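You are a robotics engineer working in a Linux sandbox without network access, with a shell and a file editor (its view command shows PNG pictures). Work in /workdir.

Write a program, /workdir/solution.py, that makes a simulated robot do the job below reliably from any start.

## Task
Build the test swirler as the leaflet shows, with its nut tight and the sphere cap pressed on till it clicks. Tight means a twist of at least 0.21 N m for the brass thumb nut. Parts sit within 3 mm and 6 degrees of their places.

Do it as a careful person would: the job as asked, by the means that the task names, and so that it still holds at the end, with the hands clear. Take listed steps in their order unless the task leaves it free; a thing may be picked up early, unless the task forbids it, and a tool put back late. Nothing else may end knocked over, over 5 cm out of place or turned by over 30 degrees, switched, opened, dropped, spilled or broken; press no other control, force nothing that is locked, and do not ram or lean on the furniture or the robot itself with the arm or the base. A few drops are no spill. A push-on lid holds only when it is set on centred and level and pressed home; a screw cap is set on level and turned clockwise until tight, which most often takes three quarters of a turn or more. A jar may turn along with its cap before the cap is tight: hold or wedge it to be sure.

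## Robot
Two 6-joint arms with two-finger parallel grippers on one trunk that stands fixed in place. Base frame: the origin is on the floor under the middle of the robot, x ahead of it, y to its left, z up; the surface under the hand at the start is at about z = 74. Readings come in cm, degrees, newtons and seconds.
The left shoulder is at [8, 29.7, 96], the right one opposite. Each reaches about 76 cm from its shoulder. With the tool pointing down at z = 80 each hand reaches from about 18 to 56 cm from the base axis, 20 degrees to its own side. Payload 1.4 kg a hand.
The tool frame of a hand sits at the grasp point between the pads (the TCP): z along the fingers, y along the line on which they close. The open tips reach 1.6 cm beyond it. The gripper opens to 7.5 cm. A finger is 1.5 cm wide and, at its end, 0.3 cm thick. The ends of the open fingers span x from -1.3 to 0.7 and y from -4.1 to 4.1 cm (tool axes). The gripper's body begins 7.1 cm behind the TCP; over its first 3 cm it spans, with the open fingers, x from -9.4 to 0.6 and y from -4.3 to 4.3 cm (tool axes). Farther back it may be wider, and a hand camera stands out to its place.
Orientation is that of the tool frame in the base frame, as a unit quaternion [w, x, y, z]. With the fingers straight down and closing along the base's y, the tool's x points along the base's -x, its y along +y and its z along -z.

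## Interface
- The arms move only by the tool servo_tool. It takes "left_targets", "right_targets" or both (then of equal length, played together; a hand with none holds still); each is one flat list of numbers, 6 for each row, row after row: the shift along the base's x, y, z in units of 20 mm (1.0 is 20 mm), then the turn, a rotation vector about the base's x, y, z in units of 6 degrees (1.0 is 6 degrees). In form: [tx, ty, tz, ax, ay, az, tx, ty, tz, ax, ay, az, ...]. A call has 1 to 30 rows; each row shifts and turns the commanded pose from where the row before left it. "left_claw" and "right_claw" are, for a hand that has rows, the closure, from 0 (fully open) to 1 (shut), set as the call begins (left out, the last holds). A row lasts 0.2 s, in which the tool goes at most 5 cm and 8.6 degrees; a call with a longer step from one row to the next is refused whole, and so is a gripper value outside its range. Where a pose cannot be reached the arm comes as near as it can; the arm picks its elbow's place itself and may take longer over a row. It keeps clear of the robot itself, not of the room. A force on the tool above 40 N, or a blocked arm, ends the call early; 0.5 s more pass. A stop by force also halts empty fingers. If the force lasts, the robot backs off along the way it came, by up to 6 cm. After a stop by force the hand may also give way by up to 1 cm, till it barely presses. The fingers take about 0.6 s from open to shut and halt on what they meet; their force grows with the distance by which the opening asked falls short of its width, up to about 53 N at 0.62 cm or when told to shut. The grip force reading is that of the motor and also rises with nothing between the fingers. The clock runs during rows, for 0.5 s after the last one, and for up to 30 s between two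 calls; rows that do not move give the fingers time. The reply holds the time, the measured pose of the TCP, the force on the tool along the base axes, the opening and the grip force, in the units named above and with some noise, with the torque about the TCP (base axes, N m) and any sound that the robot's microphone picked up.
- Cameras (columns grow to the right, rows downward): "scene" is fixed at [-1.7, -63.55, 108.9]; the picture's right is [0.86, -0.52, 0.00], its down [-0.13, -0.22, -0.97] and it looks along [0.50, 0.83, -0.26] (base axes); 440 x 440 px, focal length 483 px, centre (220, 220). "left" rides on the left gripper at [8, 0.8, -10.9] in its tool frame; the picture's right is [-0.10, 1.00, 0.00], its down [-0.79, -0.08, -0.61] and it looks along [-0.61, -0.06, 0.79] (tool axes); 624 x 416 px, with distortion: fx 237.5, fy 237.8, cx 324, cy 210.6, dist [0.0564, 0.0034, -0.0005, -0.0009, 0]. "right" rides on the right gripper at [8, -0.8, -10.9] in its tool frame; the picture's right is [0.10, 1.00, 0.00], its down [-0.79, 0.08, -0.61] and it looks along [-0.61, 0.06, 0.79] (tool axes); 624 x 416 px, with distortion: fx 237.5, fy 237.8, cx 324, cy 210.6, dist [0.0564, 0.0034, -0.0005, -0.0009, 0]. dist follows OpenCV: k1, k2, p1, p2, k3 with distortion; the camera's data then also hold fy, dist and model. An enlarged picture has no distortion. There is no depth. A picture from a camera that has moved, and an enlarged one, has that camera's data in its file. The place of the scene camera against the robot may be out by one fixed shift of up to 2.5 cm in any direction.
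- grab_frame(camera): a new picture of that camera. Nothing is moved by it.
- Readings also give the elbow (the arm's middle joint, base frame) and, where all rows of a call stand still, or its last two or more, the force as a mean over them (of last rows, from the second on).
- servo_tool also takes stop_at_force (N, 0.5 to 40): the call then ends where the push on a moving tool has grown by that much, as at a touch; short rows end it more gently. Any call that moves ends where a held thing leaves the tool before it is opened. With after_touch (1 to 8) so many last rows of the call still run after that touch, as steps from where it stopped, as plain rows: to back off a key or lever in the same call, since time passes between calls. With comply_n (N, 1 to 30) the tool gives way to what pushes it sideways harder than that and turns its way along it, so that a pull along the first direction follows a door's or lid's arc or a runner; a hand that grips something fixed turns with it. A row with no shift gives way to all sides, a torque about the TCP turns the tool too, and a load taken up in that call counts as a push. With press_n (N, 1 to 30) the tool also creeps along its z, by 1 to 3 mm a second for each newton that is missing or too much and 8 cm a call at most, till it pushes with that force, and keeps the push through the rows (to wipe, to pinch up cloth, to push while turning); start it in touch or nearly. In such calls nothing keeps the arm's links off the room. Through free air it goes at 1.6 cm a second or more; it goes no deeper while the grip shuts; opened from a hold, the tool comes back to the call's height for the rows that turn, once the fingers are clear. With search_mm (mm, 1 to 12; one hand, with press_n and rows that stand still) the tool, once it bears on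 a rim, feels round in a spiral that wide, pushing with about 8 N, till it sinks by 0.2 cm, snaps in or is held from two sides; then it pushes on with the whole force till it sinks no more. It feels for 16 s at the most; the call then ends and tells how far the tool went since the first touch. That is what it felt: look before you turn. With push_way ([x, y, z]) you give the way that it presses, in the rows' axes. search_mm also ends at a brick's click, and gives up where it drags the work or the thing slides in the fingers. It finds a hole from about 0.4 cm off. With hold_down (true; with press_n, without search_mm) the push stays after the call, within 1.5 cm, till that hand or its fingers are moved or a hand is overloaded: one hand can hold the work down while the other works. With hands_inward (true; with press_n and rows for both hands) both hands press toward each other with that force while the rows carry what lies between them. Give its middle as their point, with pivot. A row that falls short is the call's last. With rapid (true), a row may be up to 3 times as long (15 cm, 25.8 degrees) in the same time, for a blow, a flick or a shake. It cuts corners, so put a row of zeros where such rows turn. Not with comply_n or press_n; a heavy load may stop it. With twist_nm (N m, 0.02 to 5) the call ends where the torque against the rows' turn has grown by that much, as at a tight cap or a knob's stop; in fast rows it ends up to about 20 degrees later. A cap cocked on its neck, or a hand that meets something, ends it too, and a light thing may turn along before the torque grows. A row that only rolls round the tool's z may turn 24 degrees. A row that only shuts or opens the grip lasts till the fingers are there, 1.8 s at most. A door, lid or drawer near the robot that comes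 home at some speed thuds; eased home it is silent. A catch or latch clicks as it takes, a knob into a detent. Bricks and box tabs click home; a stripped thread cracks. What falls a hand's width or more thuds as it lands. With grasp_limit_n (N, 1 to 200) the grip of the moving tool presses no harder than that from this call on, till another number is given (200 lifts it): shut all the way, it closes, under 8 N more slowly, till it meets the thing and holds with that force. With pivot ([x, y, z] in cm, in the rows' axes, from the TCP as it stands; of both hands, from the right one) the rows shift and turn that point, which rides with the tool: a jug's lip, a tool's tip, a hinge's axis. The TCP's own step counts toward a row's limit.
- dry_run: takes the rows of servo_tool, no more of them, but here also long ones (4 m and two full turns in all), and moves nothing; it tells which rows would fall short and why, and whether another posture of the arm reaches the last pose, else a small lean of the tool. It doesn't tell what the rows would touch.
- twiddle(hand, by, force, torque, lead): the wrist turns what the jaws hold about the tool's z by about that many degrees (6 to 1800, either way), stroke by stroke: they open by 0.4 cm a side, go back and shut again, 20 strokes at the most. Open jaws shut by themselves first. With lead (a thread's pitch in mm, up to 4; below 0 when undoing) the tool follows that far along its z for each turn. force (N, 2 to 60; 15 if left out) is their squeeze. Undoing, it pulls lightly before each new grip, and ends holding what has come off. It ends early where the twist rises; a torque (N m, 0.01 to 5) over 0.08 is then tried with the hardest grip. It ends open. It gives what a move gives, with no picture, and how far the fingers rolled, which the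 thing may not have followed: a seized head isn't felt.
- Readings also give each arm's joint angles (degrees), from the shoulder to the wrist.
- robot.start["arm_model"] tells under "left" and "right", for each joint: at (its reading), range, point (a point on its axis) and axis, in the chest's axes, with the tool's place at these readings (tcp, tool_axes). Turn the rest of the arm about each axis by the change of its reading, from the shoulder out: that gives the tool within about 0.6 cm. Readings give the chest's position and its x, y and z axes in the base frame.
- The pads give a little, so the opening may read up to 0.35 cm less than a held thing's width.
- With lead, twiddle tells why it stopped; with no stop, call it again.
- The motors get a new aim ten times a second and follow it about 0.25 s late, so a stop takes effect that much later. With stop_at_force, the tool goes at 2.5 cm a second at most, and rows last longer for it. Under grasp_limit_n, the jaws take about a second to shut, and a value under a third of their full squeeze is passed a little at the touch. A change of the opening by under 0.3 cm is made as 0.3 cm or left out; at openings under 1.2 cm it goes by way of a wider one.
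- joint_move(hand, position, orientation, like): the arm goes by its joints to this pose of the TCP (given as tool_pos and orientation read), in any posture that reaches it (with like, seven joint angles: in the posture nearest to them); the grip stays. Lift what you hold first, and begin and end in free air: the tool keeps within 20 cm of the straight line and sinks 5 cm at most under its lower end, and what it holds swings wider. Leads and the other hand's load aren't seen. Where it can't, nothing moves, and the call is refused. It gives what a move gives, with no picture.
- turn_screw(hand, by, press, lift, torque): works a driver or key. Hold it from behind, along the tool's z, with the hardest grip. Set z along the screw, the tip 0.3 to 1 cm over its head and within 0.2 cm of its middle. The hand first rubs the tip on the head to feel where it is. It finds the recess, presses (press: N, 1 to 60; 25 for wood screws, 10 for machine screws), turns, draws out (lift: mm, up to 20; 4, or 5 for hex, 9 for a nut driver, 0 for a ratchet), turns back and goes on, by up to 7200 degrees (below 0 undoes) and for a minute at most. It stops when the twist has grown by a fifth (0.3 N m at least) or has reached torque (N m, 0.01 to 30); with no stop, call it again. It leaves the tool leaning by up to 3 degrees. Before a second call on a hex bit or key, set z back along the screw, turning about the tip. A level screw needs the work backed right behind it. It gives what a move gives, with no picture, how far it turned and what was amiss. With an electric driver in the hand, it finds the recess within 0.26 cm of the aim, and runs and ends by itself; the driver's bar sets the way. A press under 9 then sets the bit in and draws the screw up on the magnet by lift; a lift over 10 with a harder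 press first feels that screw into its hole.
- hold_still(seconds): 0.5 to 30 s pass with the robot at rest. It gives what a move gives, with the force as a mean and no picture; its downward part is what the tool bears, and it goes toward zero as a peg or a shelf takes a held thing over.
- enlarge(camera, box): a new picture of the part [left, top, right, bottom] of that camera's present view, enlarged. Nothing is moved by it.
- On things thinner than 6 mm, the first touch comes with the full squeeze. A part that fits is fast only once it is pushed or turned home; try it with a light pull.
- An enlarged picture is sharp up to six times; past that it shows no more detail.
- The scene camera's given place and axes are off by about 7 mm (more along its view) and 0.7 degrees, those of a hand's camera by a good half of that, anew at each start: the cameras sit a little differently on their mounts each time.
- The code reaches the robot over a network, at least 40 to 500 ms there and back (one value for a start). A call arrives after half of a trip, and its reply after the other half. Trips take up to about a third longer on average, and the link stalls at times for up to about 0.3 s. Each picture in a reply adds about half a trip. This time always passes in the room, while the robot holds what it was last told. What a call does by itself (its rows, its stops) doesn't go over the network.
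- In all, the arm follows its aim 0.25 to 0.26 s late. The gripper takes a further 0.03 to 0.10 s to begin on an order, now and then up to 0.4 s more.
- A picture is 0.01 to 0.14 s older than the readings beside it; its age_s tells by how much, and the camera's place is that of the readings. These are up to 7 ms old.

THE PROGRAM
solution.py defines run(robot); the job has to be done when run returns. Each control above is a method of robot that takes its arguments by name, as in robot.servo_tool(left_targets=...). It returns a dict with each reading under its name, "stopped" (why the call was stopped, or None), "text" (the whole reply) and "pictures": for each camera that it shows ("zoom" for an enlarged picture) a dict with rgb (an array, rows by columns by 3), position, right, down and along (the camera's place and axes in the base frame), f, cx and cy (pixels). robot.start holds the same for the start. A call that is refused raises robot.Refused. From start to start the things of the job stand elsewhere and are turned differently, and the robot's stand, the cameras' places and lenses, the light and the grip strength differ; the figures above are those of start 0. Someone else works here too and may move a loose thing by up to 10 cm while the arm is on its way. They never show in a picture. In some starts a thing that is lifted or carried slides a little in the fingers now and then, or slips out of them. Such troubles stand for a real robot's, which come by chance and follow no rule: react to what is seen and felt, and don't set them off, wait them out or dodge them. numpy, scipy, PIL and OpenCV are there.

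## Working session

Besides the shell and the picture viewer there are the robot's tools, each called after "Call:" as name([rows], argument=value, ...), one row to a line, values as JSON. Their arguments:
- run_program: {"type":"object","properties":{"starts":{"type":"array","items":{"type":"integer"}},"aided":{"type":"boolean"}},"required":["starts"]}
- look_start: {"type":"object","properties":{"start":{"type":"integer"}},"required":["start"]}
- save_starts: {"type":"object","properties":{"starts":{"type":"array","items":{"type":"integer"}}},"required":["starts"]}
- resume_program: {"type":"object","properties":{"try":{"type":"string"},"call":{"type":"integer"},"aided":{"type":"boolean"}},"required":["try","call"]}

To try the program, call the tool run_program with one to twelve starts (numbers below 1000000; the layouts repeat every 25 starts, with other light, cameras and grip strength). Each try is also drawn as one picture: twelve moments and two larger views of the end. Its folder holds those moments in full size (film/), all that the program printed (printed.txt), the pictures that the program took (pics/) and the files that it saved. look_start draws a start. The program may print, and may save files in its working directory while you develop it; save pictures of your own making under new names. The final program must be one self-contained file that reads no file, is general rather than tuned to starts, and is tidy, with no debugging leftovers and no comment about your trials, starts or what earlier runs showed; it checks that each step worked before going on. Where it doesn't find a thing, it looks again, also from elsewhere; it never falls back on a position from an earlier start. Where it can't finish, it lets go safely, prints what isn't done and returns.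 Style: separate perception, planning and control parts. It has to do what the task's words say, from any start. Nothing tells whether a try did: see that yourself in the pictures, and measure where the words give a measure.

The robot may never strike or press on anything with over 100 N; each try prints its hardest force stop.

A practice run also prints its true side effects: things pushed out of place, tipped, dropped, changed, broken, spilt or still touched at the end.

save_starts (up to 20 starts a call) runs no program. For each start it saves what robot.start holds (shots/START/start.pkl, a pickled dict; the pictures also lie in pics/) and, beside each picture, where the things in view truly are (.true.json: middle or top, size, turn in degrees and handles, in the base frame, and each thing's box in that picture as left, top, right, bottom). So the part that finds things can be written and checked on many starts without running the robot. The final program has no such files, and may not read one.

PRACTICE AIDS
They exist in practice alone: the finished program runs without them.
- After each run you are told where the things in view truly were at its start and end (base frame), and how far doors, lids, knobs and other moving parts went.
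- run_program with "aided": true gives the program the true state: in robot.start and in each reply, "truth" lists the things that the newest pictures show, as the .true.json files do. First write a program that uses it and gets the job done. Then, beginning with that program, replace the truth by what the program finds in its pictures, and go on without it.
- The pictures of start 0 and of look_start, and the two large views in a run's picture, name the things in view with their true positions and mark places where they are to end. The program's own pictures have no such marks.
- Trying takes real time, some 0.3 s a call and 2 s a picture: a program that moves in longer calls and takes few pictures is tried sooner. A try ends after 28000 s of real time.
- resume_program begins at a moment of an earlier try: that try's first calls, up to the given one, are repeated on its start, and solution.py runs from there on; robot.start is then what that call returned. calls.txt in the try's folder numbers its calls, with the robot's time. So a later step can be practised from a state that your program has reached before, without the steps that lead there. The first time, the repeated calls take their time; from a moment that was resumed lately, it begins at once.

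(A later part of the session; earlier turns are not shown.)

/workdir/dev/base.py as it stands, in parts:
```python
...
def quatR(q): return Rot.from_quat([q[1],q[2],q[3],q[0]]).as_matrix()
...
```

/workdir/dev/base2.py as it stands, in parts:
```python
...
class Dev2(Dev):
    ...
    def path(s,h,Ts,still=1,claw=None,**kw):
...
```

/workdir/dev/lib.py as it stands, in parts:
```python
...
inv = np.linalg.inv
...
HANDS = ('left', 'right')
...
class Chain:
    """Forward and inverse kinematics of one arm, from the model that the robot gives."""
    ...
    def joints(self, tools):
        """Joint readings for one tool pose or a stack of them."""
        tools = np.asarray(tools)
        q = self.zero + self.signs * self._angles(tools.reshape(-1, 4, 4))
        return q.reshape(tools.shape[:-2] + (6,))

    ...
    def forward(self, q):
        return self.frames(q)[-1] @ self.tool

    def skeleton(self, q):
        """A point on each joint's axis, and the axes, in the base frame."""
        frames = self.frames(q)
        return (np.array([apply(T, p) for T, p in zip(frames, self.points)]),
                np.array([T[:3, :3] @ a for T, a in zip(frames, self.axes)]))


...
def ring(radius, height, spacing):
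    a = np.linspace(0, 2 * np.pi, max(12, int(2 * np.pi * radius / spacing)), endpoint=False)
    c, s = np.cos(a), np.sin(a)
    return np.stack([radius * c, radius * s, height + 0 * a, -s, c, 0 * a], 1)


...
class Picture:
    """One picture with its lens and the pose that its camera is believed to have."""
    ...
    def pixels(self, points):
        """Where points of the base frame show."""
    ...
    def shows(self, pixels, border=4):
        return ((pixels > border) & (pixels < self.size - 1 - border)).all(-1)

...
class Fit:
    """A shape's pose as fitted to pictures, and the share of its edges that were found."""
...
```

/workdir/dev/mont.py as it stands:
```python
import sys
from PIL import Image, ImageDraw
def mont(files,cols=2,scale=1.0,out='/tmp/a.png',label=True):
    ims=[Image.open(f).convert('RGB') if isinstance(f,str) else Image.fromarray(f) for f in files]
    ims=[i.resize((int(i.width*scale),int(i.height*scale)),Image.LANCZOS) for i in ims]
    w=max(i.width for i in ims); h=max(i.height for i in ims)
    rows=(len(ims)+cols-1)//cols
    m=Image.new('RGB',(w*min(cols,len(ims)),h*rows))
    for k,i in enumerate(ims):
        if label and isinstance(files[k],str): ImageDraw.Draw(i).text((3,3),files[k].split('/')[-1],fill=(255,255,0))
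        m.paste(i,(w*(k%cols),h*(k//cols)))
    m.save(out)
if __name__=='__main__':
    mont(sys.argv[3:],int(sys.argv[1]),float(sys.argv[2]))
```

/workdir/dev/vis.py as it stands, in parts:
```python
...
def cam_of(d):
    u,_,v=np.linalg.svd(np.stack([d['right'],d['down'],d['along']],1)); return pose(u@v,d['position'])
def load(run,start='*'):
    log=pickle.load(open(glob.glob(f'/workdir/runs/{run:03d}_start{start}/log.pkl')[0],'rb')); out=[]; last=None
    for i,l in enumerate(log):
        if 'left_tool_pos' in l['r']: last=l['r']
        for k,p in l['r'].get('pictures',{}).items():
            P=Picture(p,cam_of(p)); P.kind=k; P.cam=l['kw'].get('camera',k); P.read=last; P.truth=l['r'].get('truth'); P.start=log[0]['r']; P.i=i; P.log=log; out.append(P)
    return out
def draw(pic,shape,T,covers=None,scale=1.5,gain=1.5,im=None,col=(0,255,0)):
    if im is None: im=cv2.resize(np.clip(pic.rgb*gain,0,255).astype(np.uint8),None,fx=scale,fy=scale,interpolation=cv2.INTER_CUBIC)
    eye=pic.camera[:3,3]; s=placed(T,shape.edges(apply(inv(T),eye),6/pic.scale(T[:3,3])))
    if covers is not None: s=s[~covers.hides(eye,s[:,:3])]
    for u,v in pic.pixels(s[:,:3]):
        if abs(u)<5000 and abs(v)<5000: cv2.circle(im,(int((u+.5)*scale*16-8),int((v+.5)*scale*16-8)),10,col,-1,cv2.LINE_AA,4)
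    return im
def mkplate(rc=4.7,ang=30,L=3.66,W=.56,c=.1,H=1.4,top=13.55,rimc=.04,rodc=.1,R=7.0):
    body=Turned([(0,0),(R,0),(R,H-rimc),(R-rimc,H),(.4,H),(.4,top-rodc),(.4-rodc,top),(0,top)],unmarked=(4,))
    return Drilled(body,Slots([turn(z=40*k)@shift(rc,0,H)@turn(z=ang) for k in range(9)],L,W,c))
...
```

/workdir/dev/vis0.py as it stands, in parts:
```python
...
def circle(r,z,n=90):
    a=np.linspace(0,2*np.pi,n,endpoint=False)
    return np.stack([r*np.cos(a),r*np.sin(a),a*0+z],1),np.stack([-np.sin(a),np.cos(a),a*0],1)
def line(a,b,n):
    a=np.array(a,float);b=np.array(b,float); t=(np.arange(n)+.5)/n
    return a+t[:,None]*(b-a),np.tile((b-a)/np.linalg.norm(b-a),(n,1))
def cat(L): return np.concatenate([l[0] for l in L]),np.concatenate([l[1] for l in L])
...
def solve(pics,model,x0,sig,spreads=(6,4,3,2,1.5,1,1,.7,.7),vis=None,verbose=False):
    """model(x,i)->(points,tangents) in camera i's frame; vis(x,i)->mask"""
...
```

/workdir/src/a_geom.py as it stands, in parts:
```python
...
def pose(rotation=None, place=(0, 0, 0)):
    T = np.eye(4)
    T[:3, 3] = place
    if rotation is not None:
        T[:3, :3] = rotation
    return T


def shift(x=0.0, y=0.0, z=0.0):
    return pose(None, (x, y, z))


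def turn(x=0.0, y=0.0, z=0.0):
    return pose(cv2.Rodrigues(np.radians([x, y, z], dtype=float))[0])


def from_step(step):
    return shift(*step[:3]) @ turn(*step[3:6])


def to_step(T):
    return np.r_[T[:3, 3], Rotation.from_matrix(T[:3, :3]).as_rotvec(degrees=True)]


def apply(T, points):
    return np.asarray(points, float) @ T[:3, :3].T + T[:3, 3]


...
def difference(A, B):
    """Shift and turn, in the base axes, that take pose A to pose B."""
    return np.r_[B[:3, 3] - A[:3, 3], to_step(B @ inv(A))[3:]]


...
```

```bash
cd /workdir; cat > /tmp/r.py <<'EOF'
import sys,time; sys.path.insert(0,'/workdir/dev')
from vis import *
pl=mkplate(rc=4.705,L=3.655,W=.55,top=13.56,rimc=.05); out={}
for s in (0,2,8):
    Z=[p for p in load(6,s) if p.kind=='zoom' and p.cam!='scene'][:60]; t=[t for t in Z[0].start['truth'] if 'plate' in t['name']][0]
    T0=shift(*t['centre'][:2],74)@turn(z=t['yaw']); D=[]
    for p in Z:
        f=Fit([p],pl,T0,[1,1,.7,2,2,2.5]); h=p.cam
        ch=Chain(p.start['arm_model'][h],np.array(p.start['chest position']))
        qs=[np.delete(l['r'][h+'_joint angles'],2) for l in p.log[:p.i] if h+'_joint angles' in l['r']]
        D.append(dict(h=h,cam=p.camera,T=f.pose,T0=T0,sup=f.support,info=f.information,q=qs[-1],qprev=qs[-2],ch=ch,read=p.read,start={k:v for k,v in p.start.items() if k!='pictures'}))
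    print(s,np.array([d['sup'] for d in D]).round(2))
    for h in HANDS:
        E=np.array([difference(d['cam'],T0@inv(d['T'])@d['cam']) for d in D if d['h']==h and d['sup']>.55]); print(h,E.mean(0),E.std(0))
    out[s]=D
pickle.dump(out,open('/workdir/dev/calib.pkl','wb'))
EOF
time python3 /tmp/r.py 2>&1 | tail -30
cat > /tmp/r2.py <<'EOF'
import sys,time; sys.path.insert(0,'/workdir/dev')
from vis import *
out=pickle.load(open('/workdir/dev/calib.pkl','rb'))
def tau(ch,q):
    P,A=ch.skeleton(q); T=ch.forward(q)
    masses=[((P[1]+P[2])/2,1.4,1),((P[2]+P[3])/2,1.0,2),((P[3]+P[4])/2,.45,3),(apply(T,[-4.4,0,-16]),.4,4),(apply(T,[-4.4,0,-8]),.7,5)]
    t=np.zeros(6)
    for c,m,k in masses:
        for j in range(k+1): t[j]+=np.dot(np.cross(c-P[j],[0,0,-9.81*m]),A[j])/100
    return t
for s,D in out.items():
  for h in HANDS:
    d0=[d for d in D if d['h']==h and d['sup']>.55]; ch=d0[0]['ch']
    Ms=[inv(pose(quatR(d['read'][h+'_orientation']),d['read'][h+'_tool_pos']))@d['cam'] for d in d0]
    M=Ms[0]@from_step(np.mean([to_step(inv(Ms[0])@m) for m in Ms],0))
    Q=[ch.joints(d['cam']@inv(M)) for d in d0]; TA=[tau(ch,q) for q in Q]; SG=[np.sign(d['q']-d['qprev']) for d in d0]
    def res(x,use):
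        r=[]
        for d,q,t,sg in zip(d0,Q,TA,SG):
            dq=x[:6]+x[15:21]*t*use[0]+x[21:27]*np.tanh(t/.05)*use[1]+x[27:33]*sg*use[2]+x[33:39]*(q-ch.at)/100*use[3]
            C=ch.forward(q+dq)@M@from_step(x[6:12]); P=d['T0']@shift(x[12],x[13])@turn(z=x[14])
            r.append(to_step(inv(P)@C@inv(d['cam'])@d['T']))
        return np.array(r)
    sig=np.r_[[3]*6,[.4]*3,[.5]*3,.05,.05,.4,[.5]*6,[.5]*6,[.5]*6,[1]*6]
    for use in ([0,0,0,0],[1,0,0,0],[1,1,0,0],[1,1,1,1]):
        f=least_squares(lambda x:np.r_[(res(x,use)/[.03,.03,.03,.1,.1,.1]).ravel(),x/sig],np.zeros(39),loss='soft_l1')
        print(s,h,use,'rms',res(f.x,use).std(0))
        if sum(use)>=2: print('    off',f.x[:6].round(2),'mount',f.x[6:12].round(2),'comp',f.x[15:21].round(2),'play',f.x[21:27].round(2),*([f.x[27:33].round(2),f.x[33:].round(2)] if use[2] else []))
EOF
time python3 /tmp/r2.py
```

```text
0 [0.81 0.8  0.77 0.72 0.77 0.76 0.79 0.76 0.76 0.73 0.7  0.73 0.8  0.74 0.72 0.76 0.75 0.79 0.74 0.79 0.77 0.73 0.75 0.77 0.79 0.76 0.82 0.74 0.8  0.77 0.75 0.8  0.76
 0.72 0.77 0.83 0.71 0.68 0.7  0.73 0.74 0.69 0.71 0.68 0.71 0.65 0.72 0.71 0.71 0.73 0.74 0.74 0.7  0.68 0.69 0.71 0.7  0.71 0.68 0.72]
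left [-0.539 -0.056 -0.53  -0.656 -0.934  1.794] [0.33  0.458 0.234 0.568 0.46  0.175]
right [-0.859  0.127 -0.011  0.67  -0.465 -2.165] [0.152 0.283 0.153 0.531 0.349 0.241]
2 [0.73 0.77 0.75 0.69 0.79 0.76 0.73 0.76 0.72 0.77 0.75 0.76 0.72 0.73 0.77 0.73 0.73 0.69 0.78 0.81 0.75 0.74 0.73 0.73 0.73 0.68 0.78 0.73 0.75 0.75 0.75 0.75 0.78
 0.78 0.69 0.79 0.76 0.73 0.8  0.8  0.78 0.78 0.8  0.75 0.71 0.76 0.81 0.76 0.74 0.74 0.76 0.72 0.76 0.74 0.71 0.76 0.76 0.77 0.78 0.77]
left [ 0.358  0.052  0.155  1.701 -0.18  -1.081] [0.222 0.402 0.242 0.348 0.303 0.288]
right [ 0.193  0.515 -0.582 -2.807 -0.62   0.789] [0.247 0.198 0.309 0.486 0.49  0.293]
8 [0.82 0.77 0.82 0.8  0.79 0.8  0.79 0.84 0.76 0.83 0.78 0.79 0.78 0.8  0.8  0.82 0.8  0.78 0.78 0.78 0.82 0.8  0.82 0.77 0.8  0.82 0.78 0.77 0.79 0.81 0.79 0.81 0.79
 0.8  0.8  0.73 0.8  0.82 0.85 0.89 0.81 0.8  0.83 0.86 0.82 0.78 0.79 0.82 0.81 0.8  0.84 0.82 0.84 0.87 0.85 0.5  0.83 0.86 0.84 0.86]
left [-0.892 -0.05   0.538 -0.265 -1.372  1.153] [0.303 0.547 0.283 0.503 0.396 0.272]
right [ 0.751 -0.222 -0.448 -4.752 -0.189  3.115] [0.627 0.629 0.635 0.64  0.477 0.467]
0 left [0, 0, 0, 0] rms [0.045 0.066 0.056 0.12  0.11  0.1  ]
0 left [1, 0, 0, 0] rms [0.034 0.059 0.039 0.113 0.081 0.101]
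0 left [1, 1, 0, 0] rms [0.03  0.057 0.039 0.109 0.078 0.102]
    off [-0.26 -1.03  0.76 -1.55  0.29  2.08] mount [-0.18 -0.59  0.15  0.14  0.17  0.14] comp [ 0.    0.05 -0.01  0.31 -0.16  0.  ] play [-0.   -0.03  0.02  0.08  0.08  0.02]
0 left [1, 1, 1, 1] rms [0.031 0.053 0.038 0.108 0.073 0.1  ]
    off [-0.26 -0.85  0.21 -1.43  0.3   2.1 ] mount [-0.17 -0.6   0.17  0.13  0.17  0.13] comp [-0.    0.04  0.06  0.15  0.08  0.  ] play [-0.   -0.02  0.01  0.1   0.08  0.02] [-0.01 -0.01 -0.01 -0.02  0.    0.03] [-0.24  0.2   0.17 -0.11  0.09  0.03]
0 right [0, 0, 0, 0] rms [0.062 0.067 0.134 0.137 0.092 0.143]
0 right [1, 0, 0, 0] rms [0.064 0.064 0.122 0.146 0.096 0.142]
0 right [1, 1, 0, 0] rms [0.061 0.059 0.122 0.147 0.093 0.133]
    off [ 0.3  -0.89  1.46 -1.96  0.63  1.56] mount [ 0.    0.05 -0.54  0.36 -0.34 -0.18] comp [ 0.    0.04  0.   -0.09 -0.91  0.  ] play [ 0.   -0.02  0.04 -0.05  0.17  0.02]
0 right [1, 1, 1, 1] rms [0.058 0.062 0.119 0.142 0.077 0.133]
    off [ 0.32 -1.79  2.81 -2.18  0.66  1.54] mount [-0.01  0.03 -0.5   0.38 -0.33 -0.17] comp [ 0.    0.13 -0.2   0.   -0.51  0.  ] play [ 0.   -0.04  0.06 -0.05  0.12  0.01] [ 0.01  0.   -0.04 -0.04  0.02  0.01] [ 0.18 -1.56 -0.49 -0.2   0.13 -0.07]
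2 left [0, 0, 0, 0] rms [0.071 0.077 0.059 0.141 0.127 0.155]
2 left [1, 0, 0, 0] rms [0.055 0.056 0.051 0.1   0.12  0.158]
2 left [1, 1, 0, 0] rms [0.056 0.054 0.052 0.097 0.121 0.158]
    off [ 0.53 -0.85  0.56  0.53  1.11 -1.15] mount [ 0.15  0.17  0.17 -0.07  0.24  0.16] comp [ 0.    0.05 -0.03  0.49 -0.19  0.  ] play [-0.   -0.02  0.02  0.02  0.04  0.08]
2 left [1, 1, 1, 1] rms [0.044 0.053 0.048 0.098 0.126 0.147]
    off [ 0.77 -0.22  0.24  0.51  1.14 -1.13] mount [ 0.16  0.2   0.15 -0.07  0.24  0.15] comp [ 0.   -0.02  0.01  0.52 -0.09  0.  ] play [ 0.   -0.01  0.01  0.04  0.02  0.1 ] [ 0.02  0.07 -0.07 -0.05  0.   -0.04] [-0.62  0.93  0.21  0.35 -0.29 -0.12]
2 right [0, 0, 0, 0] rms [0.087 0.059 0.137 0.079 0.111 0.165]
2 right [1, 0, 0, 0] rms [0.09  0.062 0.127 0.077 0.107 0.16 ]
2 right [1, 1, 0, 0] rms [0.091 0.061 0.126 0.075 0.11  0.161]
    off [ 0.38  0.27  1.21  0.57  1.5  -1.73] mount [ 0.24 -0.02  0.71  0.72  0.24  0.03] comp [-0.    0.01 -0.21  0.28  0.48  0.  ] play [-0.    0.01  0.03  0.02 -0.05  0.  ]
2 right [1, 1, 1, 1] rms [0.084 0.048 0.117 0.084 0.1   0.162]
    off [ 0.39  3.6  -1.81  1.08  1.58 -1.71] mount [ 0.22 -0.05  0.75  0.72  0.26  0.04] comp [-0.   -0.37  0.28 -0.17 -0.08  0.  ] play [-0.    0.06 -0.04  0.03 -0.06 -0.  ] [-0.02 -0.03  0.04  0.09  0.01 -0.  ] [-0.25  5.48  0.66 -0.28 -0.83 -0.11]
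8 left [0, 0, 0, 0] rms [0.113 0.05  0.086 0.106 0.189 0.122]
8 left [1, 0, 0, 0] rms [0.091 0.05  0.064 0.111 0.179 0.124]
8 left [1, 1, 0, 0] rms [0.088 0.049 0.065 0.113 0.178 0.121]
    off [ 0.17 -1.19  0.67 -1.41  0.53  0.48] mount [-0.11 -0.02 -1.05 -0.56 -0.2  -0.13] comp [-0.    0.07  0.02  0.25 -0.66 -0.  ] play [-0.   -0.03  0.02 -0.02  0.13 -0.02]
8 left [1, 1, 1, 1] rms [0.081 0.051 0.061 0.115 0.172 0.122]
    off [ 0.15 -1.14  0.25 -1.32  0.53  0.45] mount [-0.1  -0.01 -1.06 -0.56 -0.21 -0.13] comp [-0.    0.09  0.06  0.11  0.02 -0.  ] play [ 0.   -0.03  0.01 -0.02  0.17 -0.02] [-0.05  0.02  0.05  0.05  0.01 -0.07] [-0.09 -0.47 -0.05 -0.18  0.89  0.03]
8 right [0, 0, 0, 0] rms [0.088 0.087 0.088 0.112 0.103 0.147]
8 right [1, 0, 0, 0] rms [0.091 0.075 0.081 0.062 0.097 0.145]
8 right [1, 1, 0, 0] rms [0.088 0.073 0.082 0.071 0.094 0.143]
    off [ 0.86  0.29 -0.96  2.32  2.12 -3.65] mount [-0.07 -0.36  0.1   0.01  0.07  0.  ] comp [-0.    0.02  0.16  0.35  0.95 -0.  ] play [ 0.    0.01 -0.03  0.05 -0.11 -0.01]
8 right [1, 1, 1, 1] rms [0.078 0.059 0.089 0.075 0.094 0.165]
    off [ 0.64  0.54 -1.72  2.58  2.15 -3.66] mount [-0.09 -0.31  0.03 -0.01  0.06  0.01] comp [-0.    0.06  0.14  0.6   0.65 -0.  ] play [-0.    0.01 -0.04  0.05 -0.14 -0.  ] [-0.05 -0.01  0.04  0.   -0.09  0.06] [-0.65 -0.17  0.49  0.58 -0.67  0.01]
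real	1m8.299s
user	1m12.112s
sys	0m2.609s

real	1m39.644s
user	1m44.264s
sys	0m0.066s
```

```bash
cd /workdir; cat > /tmp/r2.py <<'EOF'
import sys,time; sys.path.insert(0,'/workdir/dev')
from vis import *
exec(open('/tmp/tau.py').read())
out=pickle.load(open('/workdir/dev/calib.pkl','rb'))
PTS=np.r_[ring(7,1.4,4)[:,:3],ring(3.5,1.4,4)[:,:3],[[0,0,6]]]
def fk(ch,q,g):
    T=np.eye(4)
    for k,(point,axis,angle) in enumerate(zip(ch.points,ch.axes,q-ch.at)):
        R=turn(*(axis*angle))[:3,:3]; T=T@pose(R,point-R@point)
        if g is not None: T=T@shift(*point)@from_step(g[k])@shift(*-point)
    return T@ch.tool
for s,D in out.items():
  for h in HANDS:
    d0=[d for d in D if d['h']==h and d['sup']>.55]; ch=d0[0]['ch']
    Ms=[inv(pose(quatR(d['read'][h+'_orientation']),d['read'][h+'_tool_pos']))@d['cam'] for d in d0]
    M=Ms[0]@from_step(np.mean([to_step(inv(Ms[0])@m) for m in Ms],0))
    Q=[ch.joints(d['cam']@inv(M)) for d in d0]; TA=[tau(ch,q) for q in Q]
    OB=[apply(inv(d['cam'])@d['T'],PTS) for d in d0]; OB=[o[:,:2]/o[:,2:] for o in OB]
    def res(x,use):
        r=[]
        for d,q,t,ob in zip(d0,Q,TA,OB):
            dq=x[:6]+x[15:21]*t
            C=fk(ch,q+dq,x[27:63].reshape(6,6) if use>=3 else None)@M@from_step(x[6:12]); P=d['T0']@shift(x[12],x[13])@turn(z=x[14])
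            p=apply(inv(C)@P,PTS); u=p[:,:2]/p[:,2:]
            if use>=1: u=u*(1+x[21]/100)+x[22:24]/100
            if use>=2: u=u*(1+x[24]/100*(u**2).sum(1,keepdims=True))*[1,1+x[25]/100]
            r.append((u-ob)*p[:,2:])
        return np.array(r)
    for use in (0,1,2,3):
        n=63 if use==3 else 27
        sig=np.r_[[3]*6,[.4]*3,[.5]*3,.05,.05,.4,[.5]*6,2,2,2,2,1,1,([.1]*3+[.3]*3)*6][:n]
        f=least_squares(lambda x:np.r_[(res(x,use)/.05).ravel(),x/sig],np.zeros(n),method='lm',xtol=1e-3,ftol=1e-3)
        print(s,h,use,'rms',res(f.x,use).std().round(4),'lens',f.x[21:26].round(2),'mount',f.x[6:12].round(2),'comp',f.x[15:21].round(2),flush=True)
EOF
cat > /tmp/tau.py <<'EOF'
def tau(ch,q):
    P,A=ch.skeleton(q); T=ch.forward(q)
    masses=[((P[1]+P[2])/2,1.4,1),((P[2]+P[3])/2,1.0,2),((P[3]+P[4])/2,.45,3),(apply(T,[-4.4,0,-16]),.4,4),(apply(T,[-4.4,0,-8]),.7,5)]
    t=np.zeros(6)
    for c,m,k in masses:
        for j in range(k+1): t[j]+=np.dot(np.cross(c-P[j],[0,0,-9.81*m]),A[j])/100
    return t
EOF
time python3 /tmp/r2.py
```

```text
0 left 0 rms 0.0468 lens [0. 0. 0. 0. 0.] mount [-0.19 -0.6   0.14  0.05  0.23  0.17] comp [ 0.    0.07  0.01  0.29  0.53 -0.  ]
0 left 1 rms 0.0465 lens [-0.5   0.11 -0.21  0.    0.  ] mount [-0.17 -0.64  0.27  0.09  0.24  0.18] comp [ 0.    0.07  0.    0.28  0.49 -0.  ]
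0 left 2 rms 0.0464 lens [-0.4   0.11  0.1  -0.05 -0.18] mount [-0.18 -0.61  0.24 -0.05  0.25  0.19] comp [ 0.    0.07 -0.    0.29  0.51 -0.  ]
0 left 3 rms 0.0404 lens [-0.05 -0.07  0.39 -0.23 -0.16] mount [-0.18 -0.59  0.24 -0.02  0.14  0.1 ] comp [ 0.    0.03 -0.06  0.57  1.17  0.  ]
0 right 0 rms 0.0586 lens [0. 0. 0. 0. 0.] mount [ 0.07  0.05 -0.53  0.4  -0.48 -0.32] comp [ 0.    0.05 -0.06  0.01  0.2   0.  ]
0 right 1 rms 0.0563 lens [-1.41  0.09 -0.75  0.    0.  ] mount [ 0.09  0.   -0.23  0.61 -0.46 -0.32] comp [ 0.    0.04 -0.07 -0.14 -0.2   0.  ]
0 right 2 rms 0.0556 lens [-1.24  0.02 -1.54  0.75  0.36] mount [ 0.09 -0.01 -0.28  1.06 -0.5  -0.34] comp [ 0.    0.03 -0.05 -0.14 -0.24  0.  ]
0 right 3 rms 0.0481 lens [-1.79  0.3  -1.74  0.27  0.19] mount [ 0.    0.11 -0.01  1.   -0.19 -0.08] comp [ 0.    0.03  0.07 -0.28 -0.28  0.  ]
2 left 0 rms 0.0468 lens [0. 0. 0. 0. 0.] mount [ 0.13  0.3  -0.06 -0.14  0.31  0.23] comp [ 0.    0.04  0.01  0.29 -0.14  0.01]
2 left 1 rms 0.046 lens [-0.73 -0.14 -0.37  0.    0.  ] mount [ 0.12  0.24  0.13 -0.06  0.27  0.2 ] comp [ 0.    0.04  0.01  0.27 -0.13  0.01]
2 left 2 rms 0.0453 lens [-1.18 -0.12 -1.02 -0.21  0.52] mount [0.12 0.17 0.28 0.22 0.27 0.2 ] comp [ 0.    0.04  0.03  0.2  -0.24  0.01]
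2 left 3 rms 0.0409 lens [-0.79 -0.27 -0.13 -0.28  0.21] mount [ 0.11  0.26  0.07 -0.14  0.14  0.11] comp [ 0.    0.05  0.03  0.36 -0.26  0.  ]
2 right 0 rms 0.0648 lens [0. 0. 0. 0. 0.] mount [ 0.29  0.59  0.06  0.89  0.09 -0.1 ] comp [ 0.   -0.06  0.05 -0.67 -1.88  0.  ]
2 right 1 rms 0.0638 lens [-1.06 -0.27 -0.15  0.    0.  ] mount [ 0.25  0.51  0.3   0.79  0.02 -0.14] comp [ 0.   -0.07  0.06 -0.72 -1.92  0.  ]
2 right 2 rms 0.0637 lens [-0.87 -0.24 -0.18  0.38 -0.1 ] mount [ 0.26  0.53  0.23  0.82  0.03 -0.14] comp [ 0.   -0.06  0.06 -0.72 -1.92  0.  ]
2 right 3 rms 0.0482 lens [-0.22  0.08  0.7   0.39 -0.48] mount [0.17 0.48 0.3  0.46 0.22 0.04] comp [ 0.    0.    0.03 -0.12 -0.7   0.  ]
8 left 0 rms 0.0629 lens [0. 0. 0. 0. 0.] mount [-0.04  0.03 -1.22 -0.7  -0.21 -0.18] comp [ 0.    0.08 -0.    0.02  0.45  0.01]
8 left 1 rms 0.0624 lens [-0.77 -0.07 -0.56  0.    0.  ] mount [-0.05 -0.06 -0.96 -0.56 -0.24 -0.2 ] comp [ 0.    0.08 -0.01  0.04  0.49  0.01]
8 left 2 rms 0.0621 lens [-0.52 -0.08 -0.86  0.66 -0.1 ] mount [-0.04 -0.02 -1.06 -0.34 -0.25 -0.21] comp [ 0.    0.08 -0.01  0.04  0.47  0.01]
8 left 3 rms 0.0568 lens [-1.15 -0.17 -1.8   0.4   0.3 ] mount [-0.01 -0.22 -0.7  -0.09 -0.23 -0.21] comp [ 0.    0.02 -0.06  0.18  0.89  0.  ]
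8 right 0 rms 0.0711 lens [0. 0. 0. 0. 0.] mount [-0.24 -0.42  0.01 -0.12  0.27  0.2 ] comp [ 0.    0.05  0.    0.38  0.6  -0.01]
8 right 1 rms 0.0702 lens [-0.48 -0.69 -0.4   0.    0.  ] mount [-0.28 -0.46  0.15  0.01  0.03  0.04] comp [ 0.    0.04  0.01  0.37  0.51 -0.01]
8 right 2 rms 0.0693 lens [-0.98 -0.65 -0.05 -1.03  0.24] mount [-0.28 -0.51  0.29 -0.27  0.05  0.05] comp [ 0.    0.04  0.01  0.32  0.48 -0.01]
8 right 3 rms 0.0556 lens [-1.05 -0.89 -0.84 -0.36  0.41] mount [-0.28 -0.47  0.14  0.06 -0.04 -0.02] comp [ 0.   -0.   -0.08  0.38 -0.36 -0.01]
real	0m35.011s
user	0m35.003s
sys	0m0.109s
```

```bash
cd /workdir
cat > /tmp/r.py <<'EOF'
import sys,time; sys.path.insert(0,'/workdir/dev')
from vis import *
Z=[p for p in load(6,8) if p.kind=='zoom' and p.cam!='scene'][60:]
print([p.read[p.cam+'_finger_gap'] for p in Z])
mont([np.clip(p.rgb*2.5,0,255).astype(np.uint8) for p in (Z[0],Z[2],Z[4],Z[7])],2,1.4)
EOF
python3 /tmp/r.py
```

```text
[7.5, 5.29, 3.0, 0.81, 0.0, 7.5, 5.29, 3.0, 0.81, 0.0]
```

View /tmp/a.png

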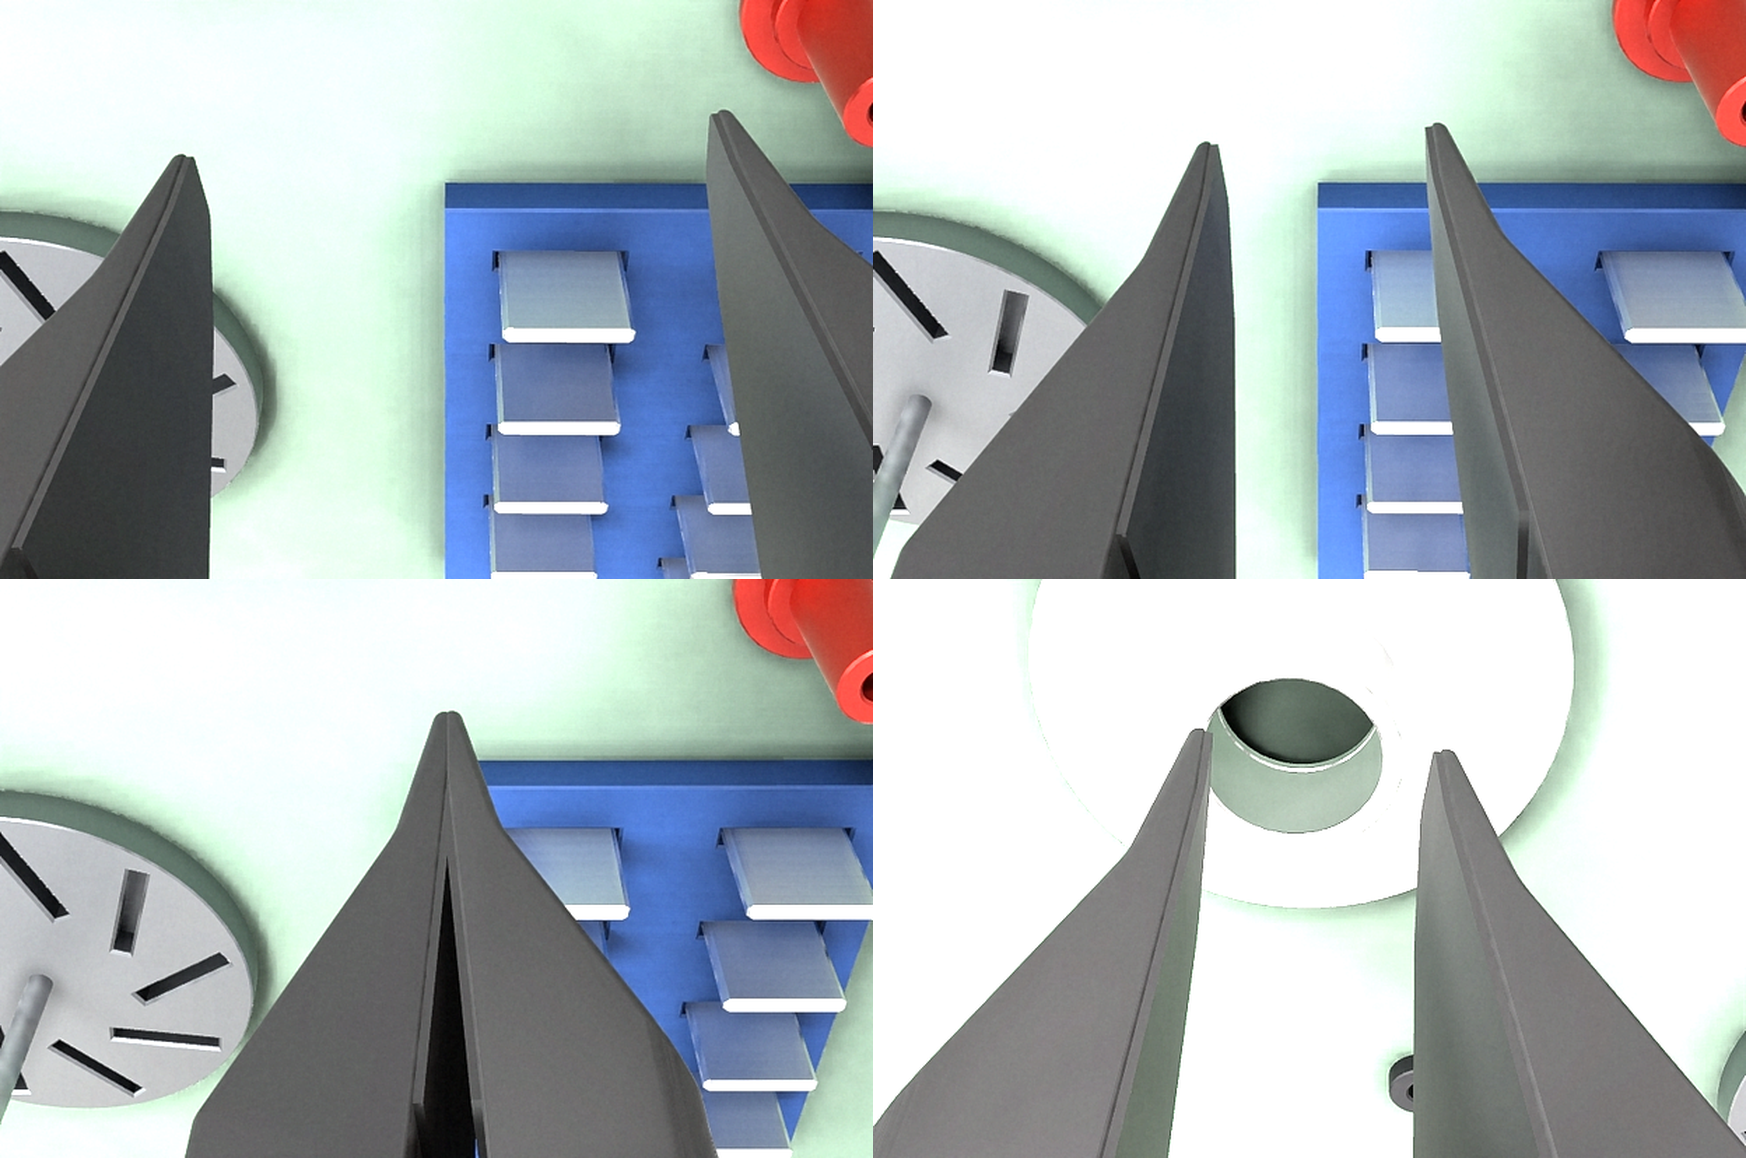

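```bash
cd /workdir; cat > /tmp/r.py <<'EOF'
import sys,time; sys.path.insert(0,'/workdir/dev')
import vis0
from vis import *
NOM={'left':from_step([8,.8,-10.9,-28.42,-31.38,91.79]),'right':from_step([8,-.8,-10.9,-30.53,-27.73,81.12])}
HE={(0,'left'):[-.18,-.59,.15,.14,.17,.14],(0,'right'):[0,.05,-.54,.36,-.34,-.18],(2,'left'):[.15,.17,.17,-.07,.24,.16],(2,'right'):[.24,-.02,.71,.72,.24,.03],(8,'left'):[-.11,-.02,-1.05,-.56,-.2,-.13],(8,'right'):[-.07,-.36,.1,0,.07,0]}
# g: Ay, By, Bz, Cy(at z=-5), tipz(fixed), Dx (back edge at z=1.4), Ex(z=-1), Fx,Fy(z=-2.8), front x, tip front x
g0=np.array([.27,.68,-1.15,2.3,-.75,-2.8,-4.5,.15,.65,.55,0.])
gs=np.array([.1,.1,.3,.2,.2,.3,.3,.1,.001,.001,.05])
def finger(g):
    Ay,By,Bz,Cy,Dx,Ex,Fx,Fy,fx,tx,iy=g
    return vis0.cat([vis0.line([fx,Ay,1.4],[fx,By,Bz],16),vis0.line([fx,By,Bz],[fx,Cy,-5],30),vis0.line([tx,.06,1.6],[tx,.2,1.6],4)]),vis0.cat([vis0.line([Dx,iy,1.4],[Ex,iy,-1],14),vis0.line([Ex,iy,-1],[Fx,Fy,-2.8],14)])
pics=[];meta=[]
for s in (0,2,8):
    for p in [p for p in vis0.load(6,s) if p.kind=='zoom' and p.cam!='scene'][60:]:
        pics.append(p); meta.append((list(HE).index((s,p.cam)),p.cam,p.read[p.cam+'_finger_gap']))
def model(x,i):
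    k,h,gap=meta[i]; M=NOM[h]@from_step(x[11+6*k:17+6*k]); front,back=finger(x[:11]); L=[]
    for sg in(1,-1):
        for P,t in ([front,back] if gap>2.5 else [front]): L.append(((P+[0,gap/2,0])*[1,sg,1],t*[1,sg,1]))
    P,t=vis0.cat(L); W=inv(M); return apply(W,P),t@W[:3,:3].T
x0=np.r_[g0,np.ravel(list(HE.values()))]
x,C,sup,uv=vis0.solve(pics,model,x0,np.r_[gs*.01,[.4,.4,.4,.01,.01,.01]*6],spreads=(20,14,10,6,4))
x0b=x0.copy(); x0b[11:]=x[11:]
x,C,sup,uv=vis0.solve(pics,model,x0b,np.r_[gs,[.4,.4,.4,.05,.05,.05]*6],spreads=(4,3,2,2,1.5,1,1,.8))
print(x[:11]); print(x[11:].reshape(6,6)); print(x[11:].reshape(6,6)-list(HE.values())); print(np.array([s.mean() for s in sup]).round(2))
x,C,sup,uv=vis0.solve(pics,model,x,np.r_[gs,[.4,.4,.4,.3,.3,.3]*6],spreads=(1.5,1,1,.8,.8))
print(x[:11]); print(x[11:].reshape(6,6)); print(np.sqrt(np.diag(C))[11:17])
mont([vis0.draw(pics[i],uv[i],sup[i],1.2,2.) for i in (20,24,7,15)],2)
EOF
time python3 /tmp/r.py
```

```text
[ 0.22   0.687 -1.197  2.28  -1.136 -2.725 -4.745  0.224  0.65   0.55   0.029]
[[-0.11  -0.599  0.278  0.138  0.02   0.163]
 [ 0.022  0.002 -0.231  0.395 -0.538 -0.074]
 [ 0.234  0.251  0.192 -0.07   0.124  0.295]
 [ 0.34   0.073  0.755  0.687 -0.159  0.239]
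 [-0.015 -0.055 -0.863 -0.608 -0.377 -0.003]
 [-0.054 -0.296  0.129  0.026 -0.141 -0.072]]
[[ 0.07  -0.009  0.128 -0.002 -0.15   0.023]
 [ 0.022 -0.048  0.309  0.035 -0.198  0.106]
 [ 0.084  0.081  0.022  0.    -0.116  0.135]
 [ 0.1    0.093  0.045 -0.033 -0.399  0.209]
 [ 0.095 -0.035  0.187 -0.048 -0.177  0.127]
 [ 0.016  0.064  0.029  0.026 -0.211 -0.072]]
[0.85 0.83 0.83 0.75 0.5  0.88 0.88 0.8  0.57 0.26 0.85 0.84 0.82 0.84 0.34 0.87 0.87 0.8  0.76 0.22 0.86 0.86 0.86 0.86 0.53 0.89 0.86 0.81 0.79 0.48]
[ 0.228  0.694 -1.254  2.239 -1.098 -2.721 -4.712  0.223  0.65   0.55   0.033]
[[-0.082 -0.475  0.228  0.608 -0.089  0.209]
 [ 0.19   0.082 -0.281  0.663 -1.082  0.484]
 [ 0.265  0.361  0.15   0.336  0.009  0.39 ]
 [ 0.436  0.156  0.726  0.983 -0.493  0.682]
 [ 0.026  0.06  -0.908 -0.216 -0.526  0.071]
 [-0.004 -0.18   0.062  0.403 -0.252  0.337]]
[0.007 0.021 0.009 0.083 0.028 0.028]
real	0m10.796s
user	0m10.007s
sys	0m0.913s
```

View /tmp/a.png

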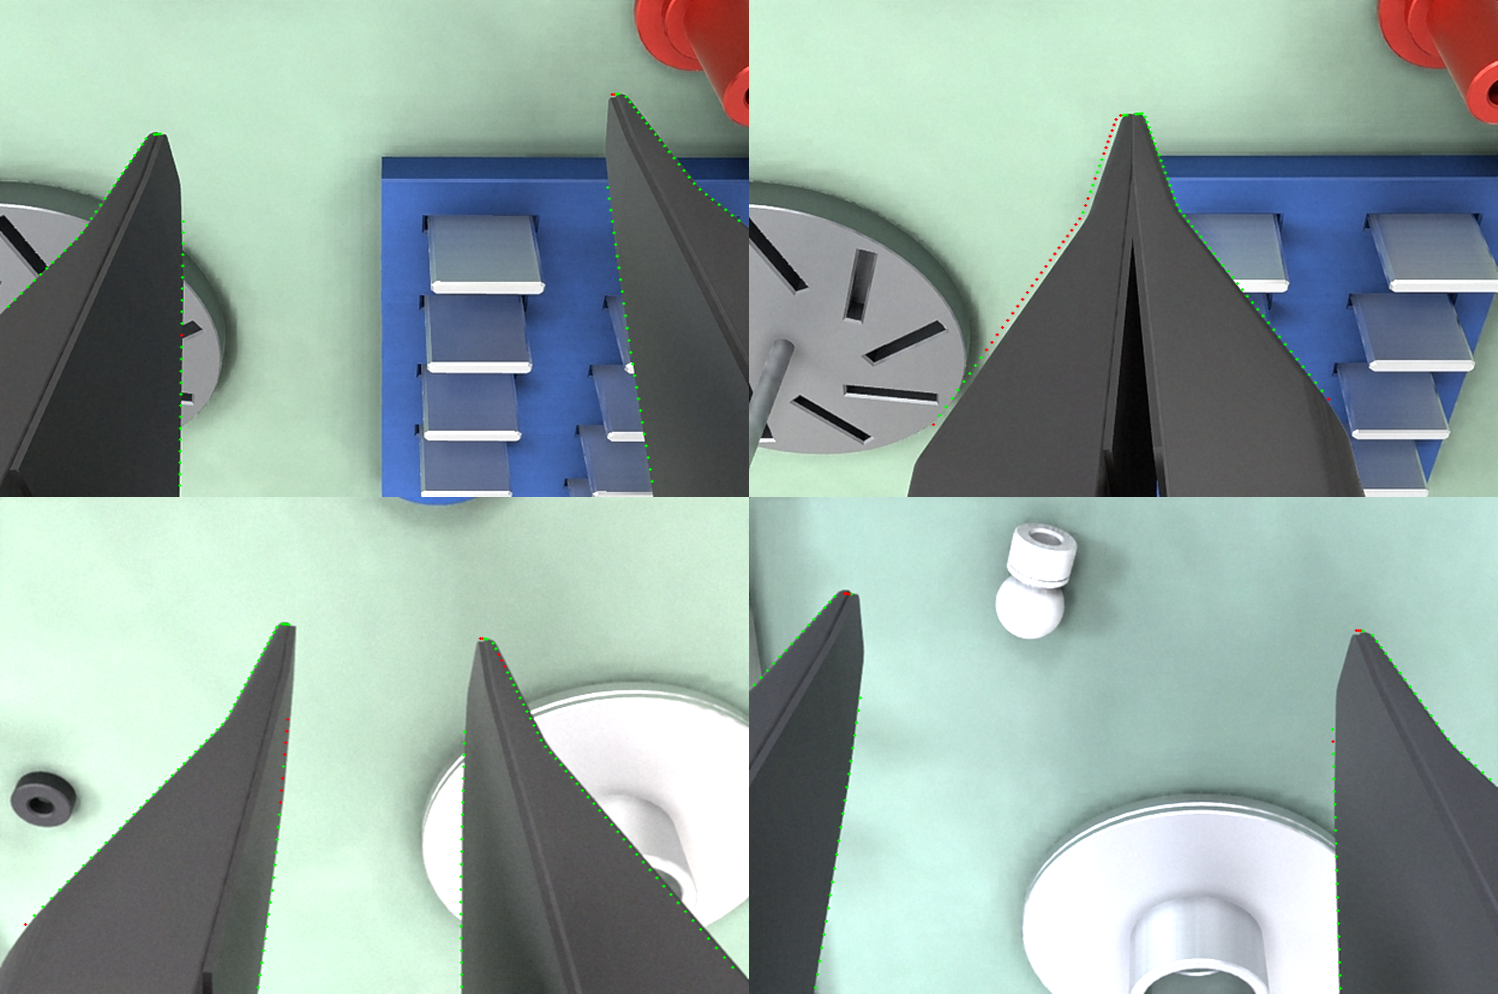

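```bash
cd /workdir
cat > /tmp/r.py <<'EOF'
import sys,time,json; sys.path.insert(0,'/workdir/dev')
from vis import *
ims=[]
for s in (0,1,2,3,5,7,9,11):
    st=pickle.load(open(f'/workdir/shots/{s}/start.pkl','rb'))
    X,Y=np.meshgrid(np.arange(95,15,-.25),np.arange(75,-45,-.25),indexing='ij'); P=np.stack([X,Y,X*0+74],-1)
    acc=np.zeros(X.shape+(3,),np.uint8); best=np.full(X.shape,-9.)
    for k in ('scene','left','right'):
        p=Picture(st['pictures'][k],cam_of(st['pictures'][k])); uv=p.pixels(P); im=cv2.remap(p.rgb,uv.astype(np.float32),None,cv2.INTER_LINEAR); f=im.astype(float)+1
        sc=np.where(p.shows(uv),np.log(f[...,1]/f[...,0])+(f.max(2)>70)*.3,-10); acc[sc>best]=im[sc>best]; best=np.maximum(best,sc)
    for x in range(20,95,10): cv2.line(acc,(0,(95-x)*4),(8,(95-x)*4),(255,255,0)); cv2.putText(acc,str(x),(10,(95-x)*4+4),0,.4,(255,255,0))
    for y in range(-40,75,10): cv2.line(acc,((75-y)*4,0),((75-y)*4,8),(255,255,0)); cv2.putText(acc,str(y),((75-y)*4-8,20),0,.4,(255,255,0))
    for t in json.load(open(f'/workdir/shots/{s}/pics/000_scene.true.json'))['things']: cv2.circle(acc,(int((75-t['centre'][1])*4),int((95-t['centre'][0])*4)),2,(255,0,255),-1)
    cv2.putText(acc,str(s),(450,310),0,.7,(255,0,0),2); ims.append(acc)
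mont(ims,3,1.2)
EOF
python3 /tmp/r.py
```

```text
(no output)
```

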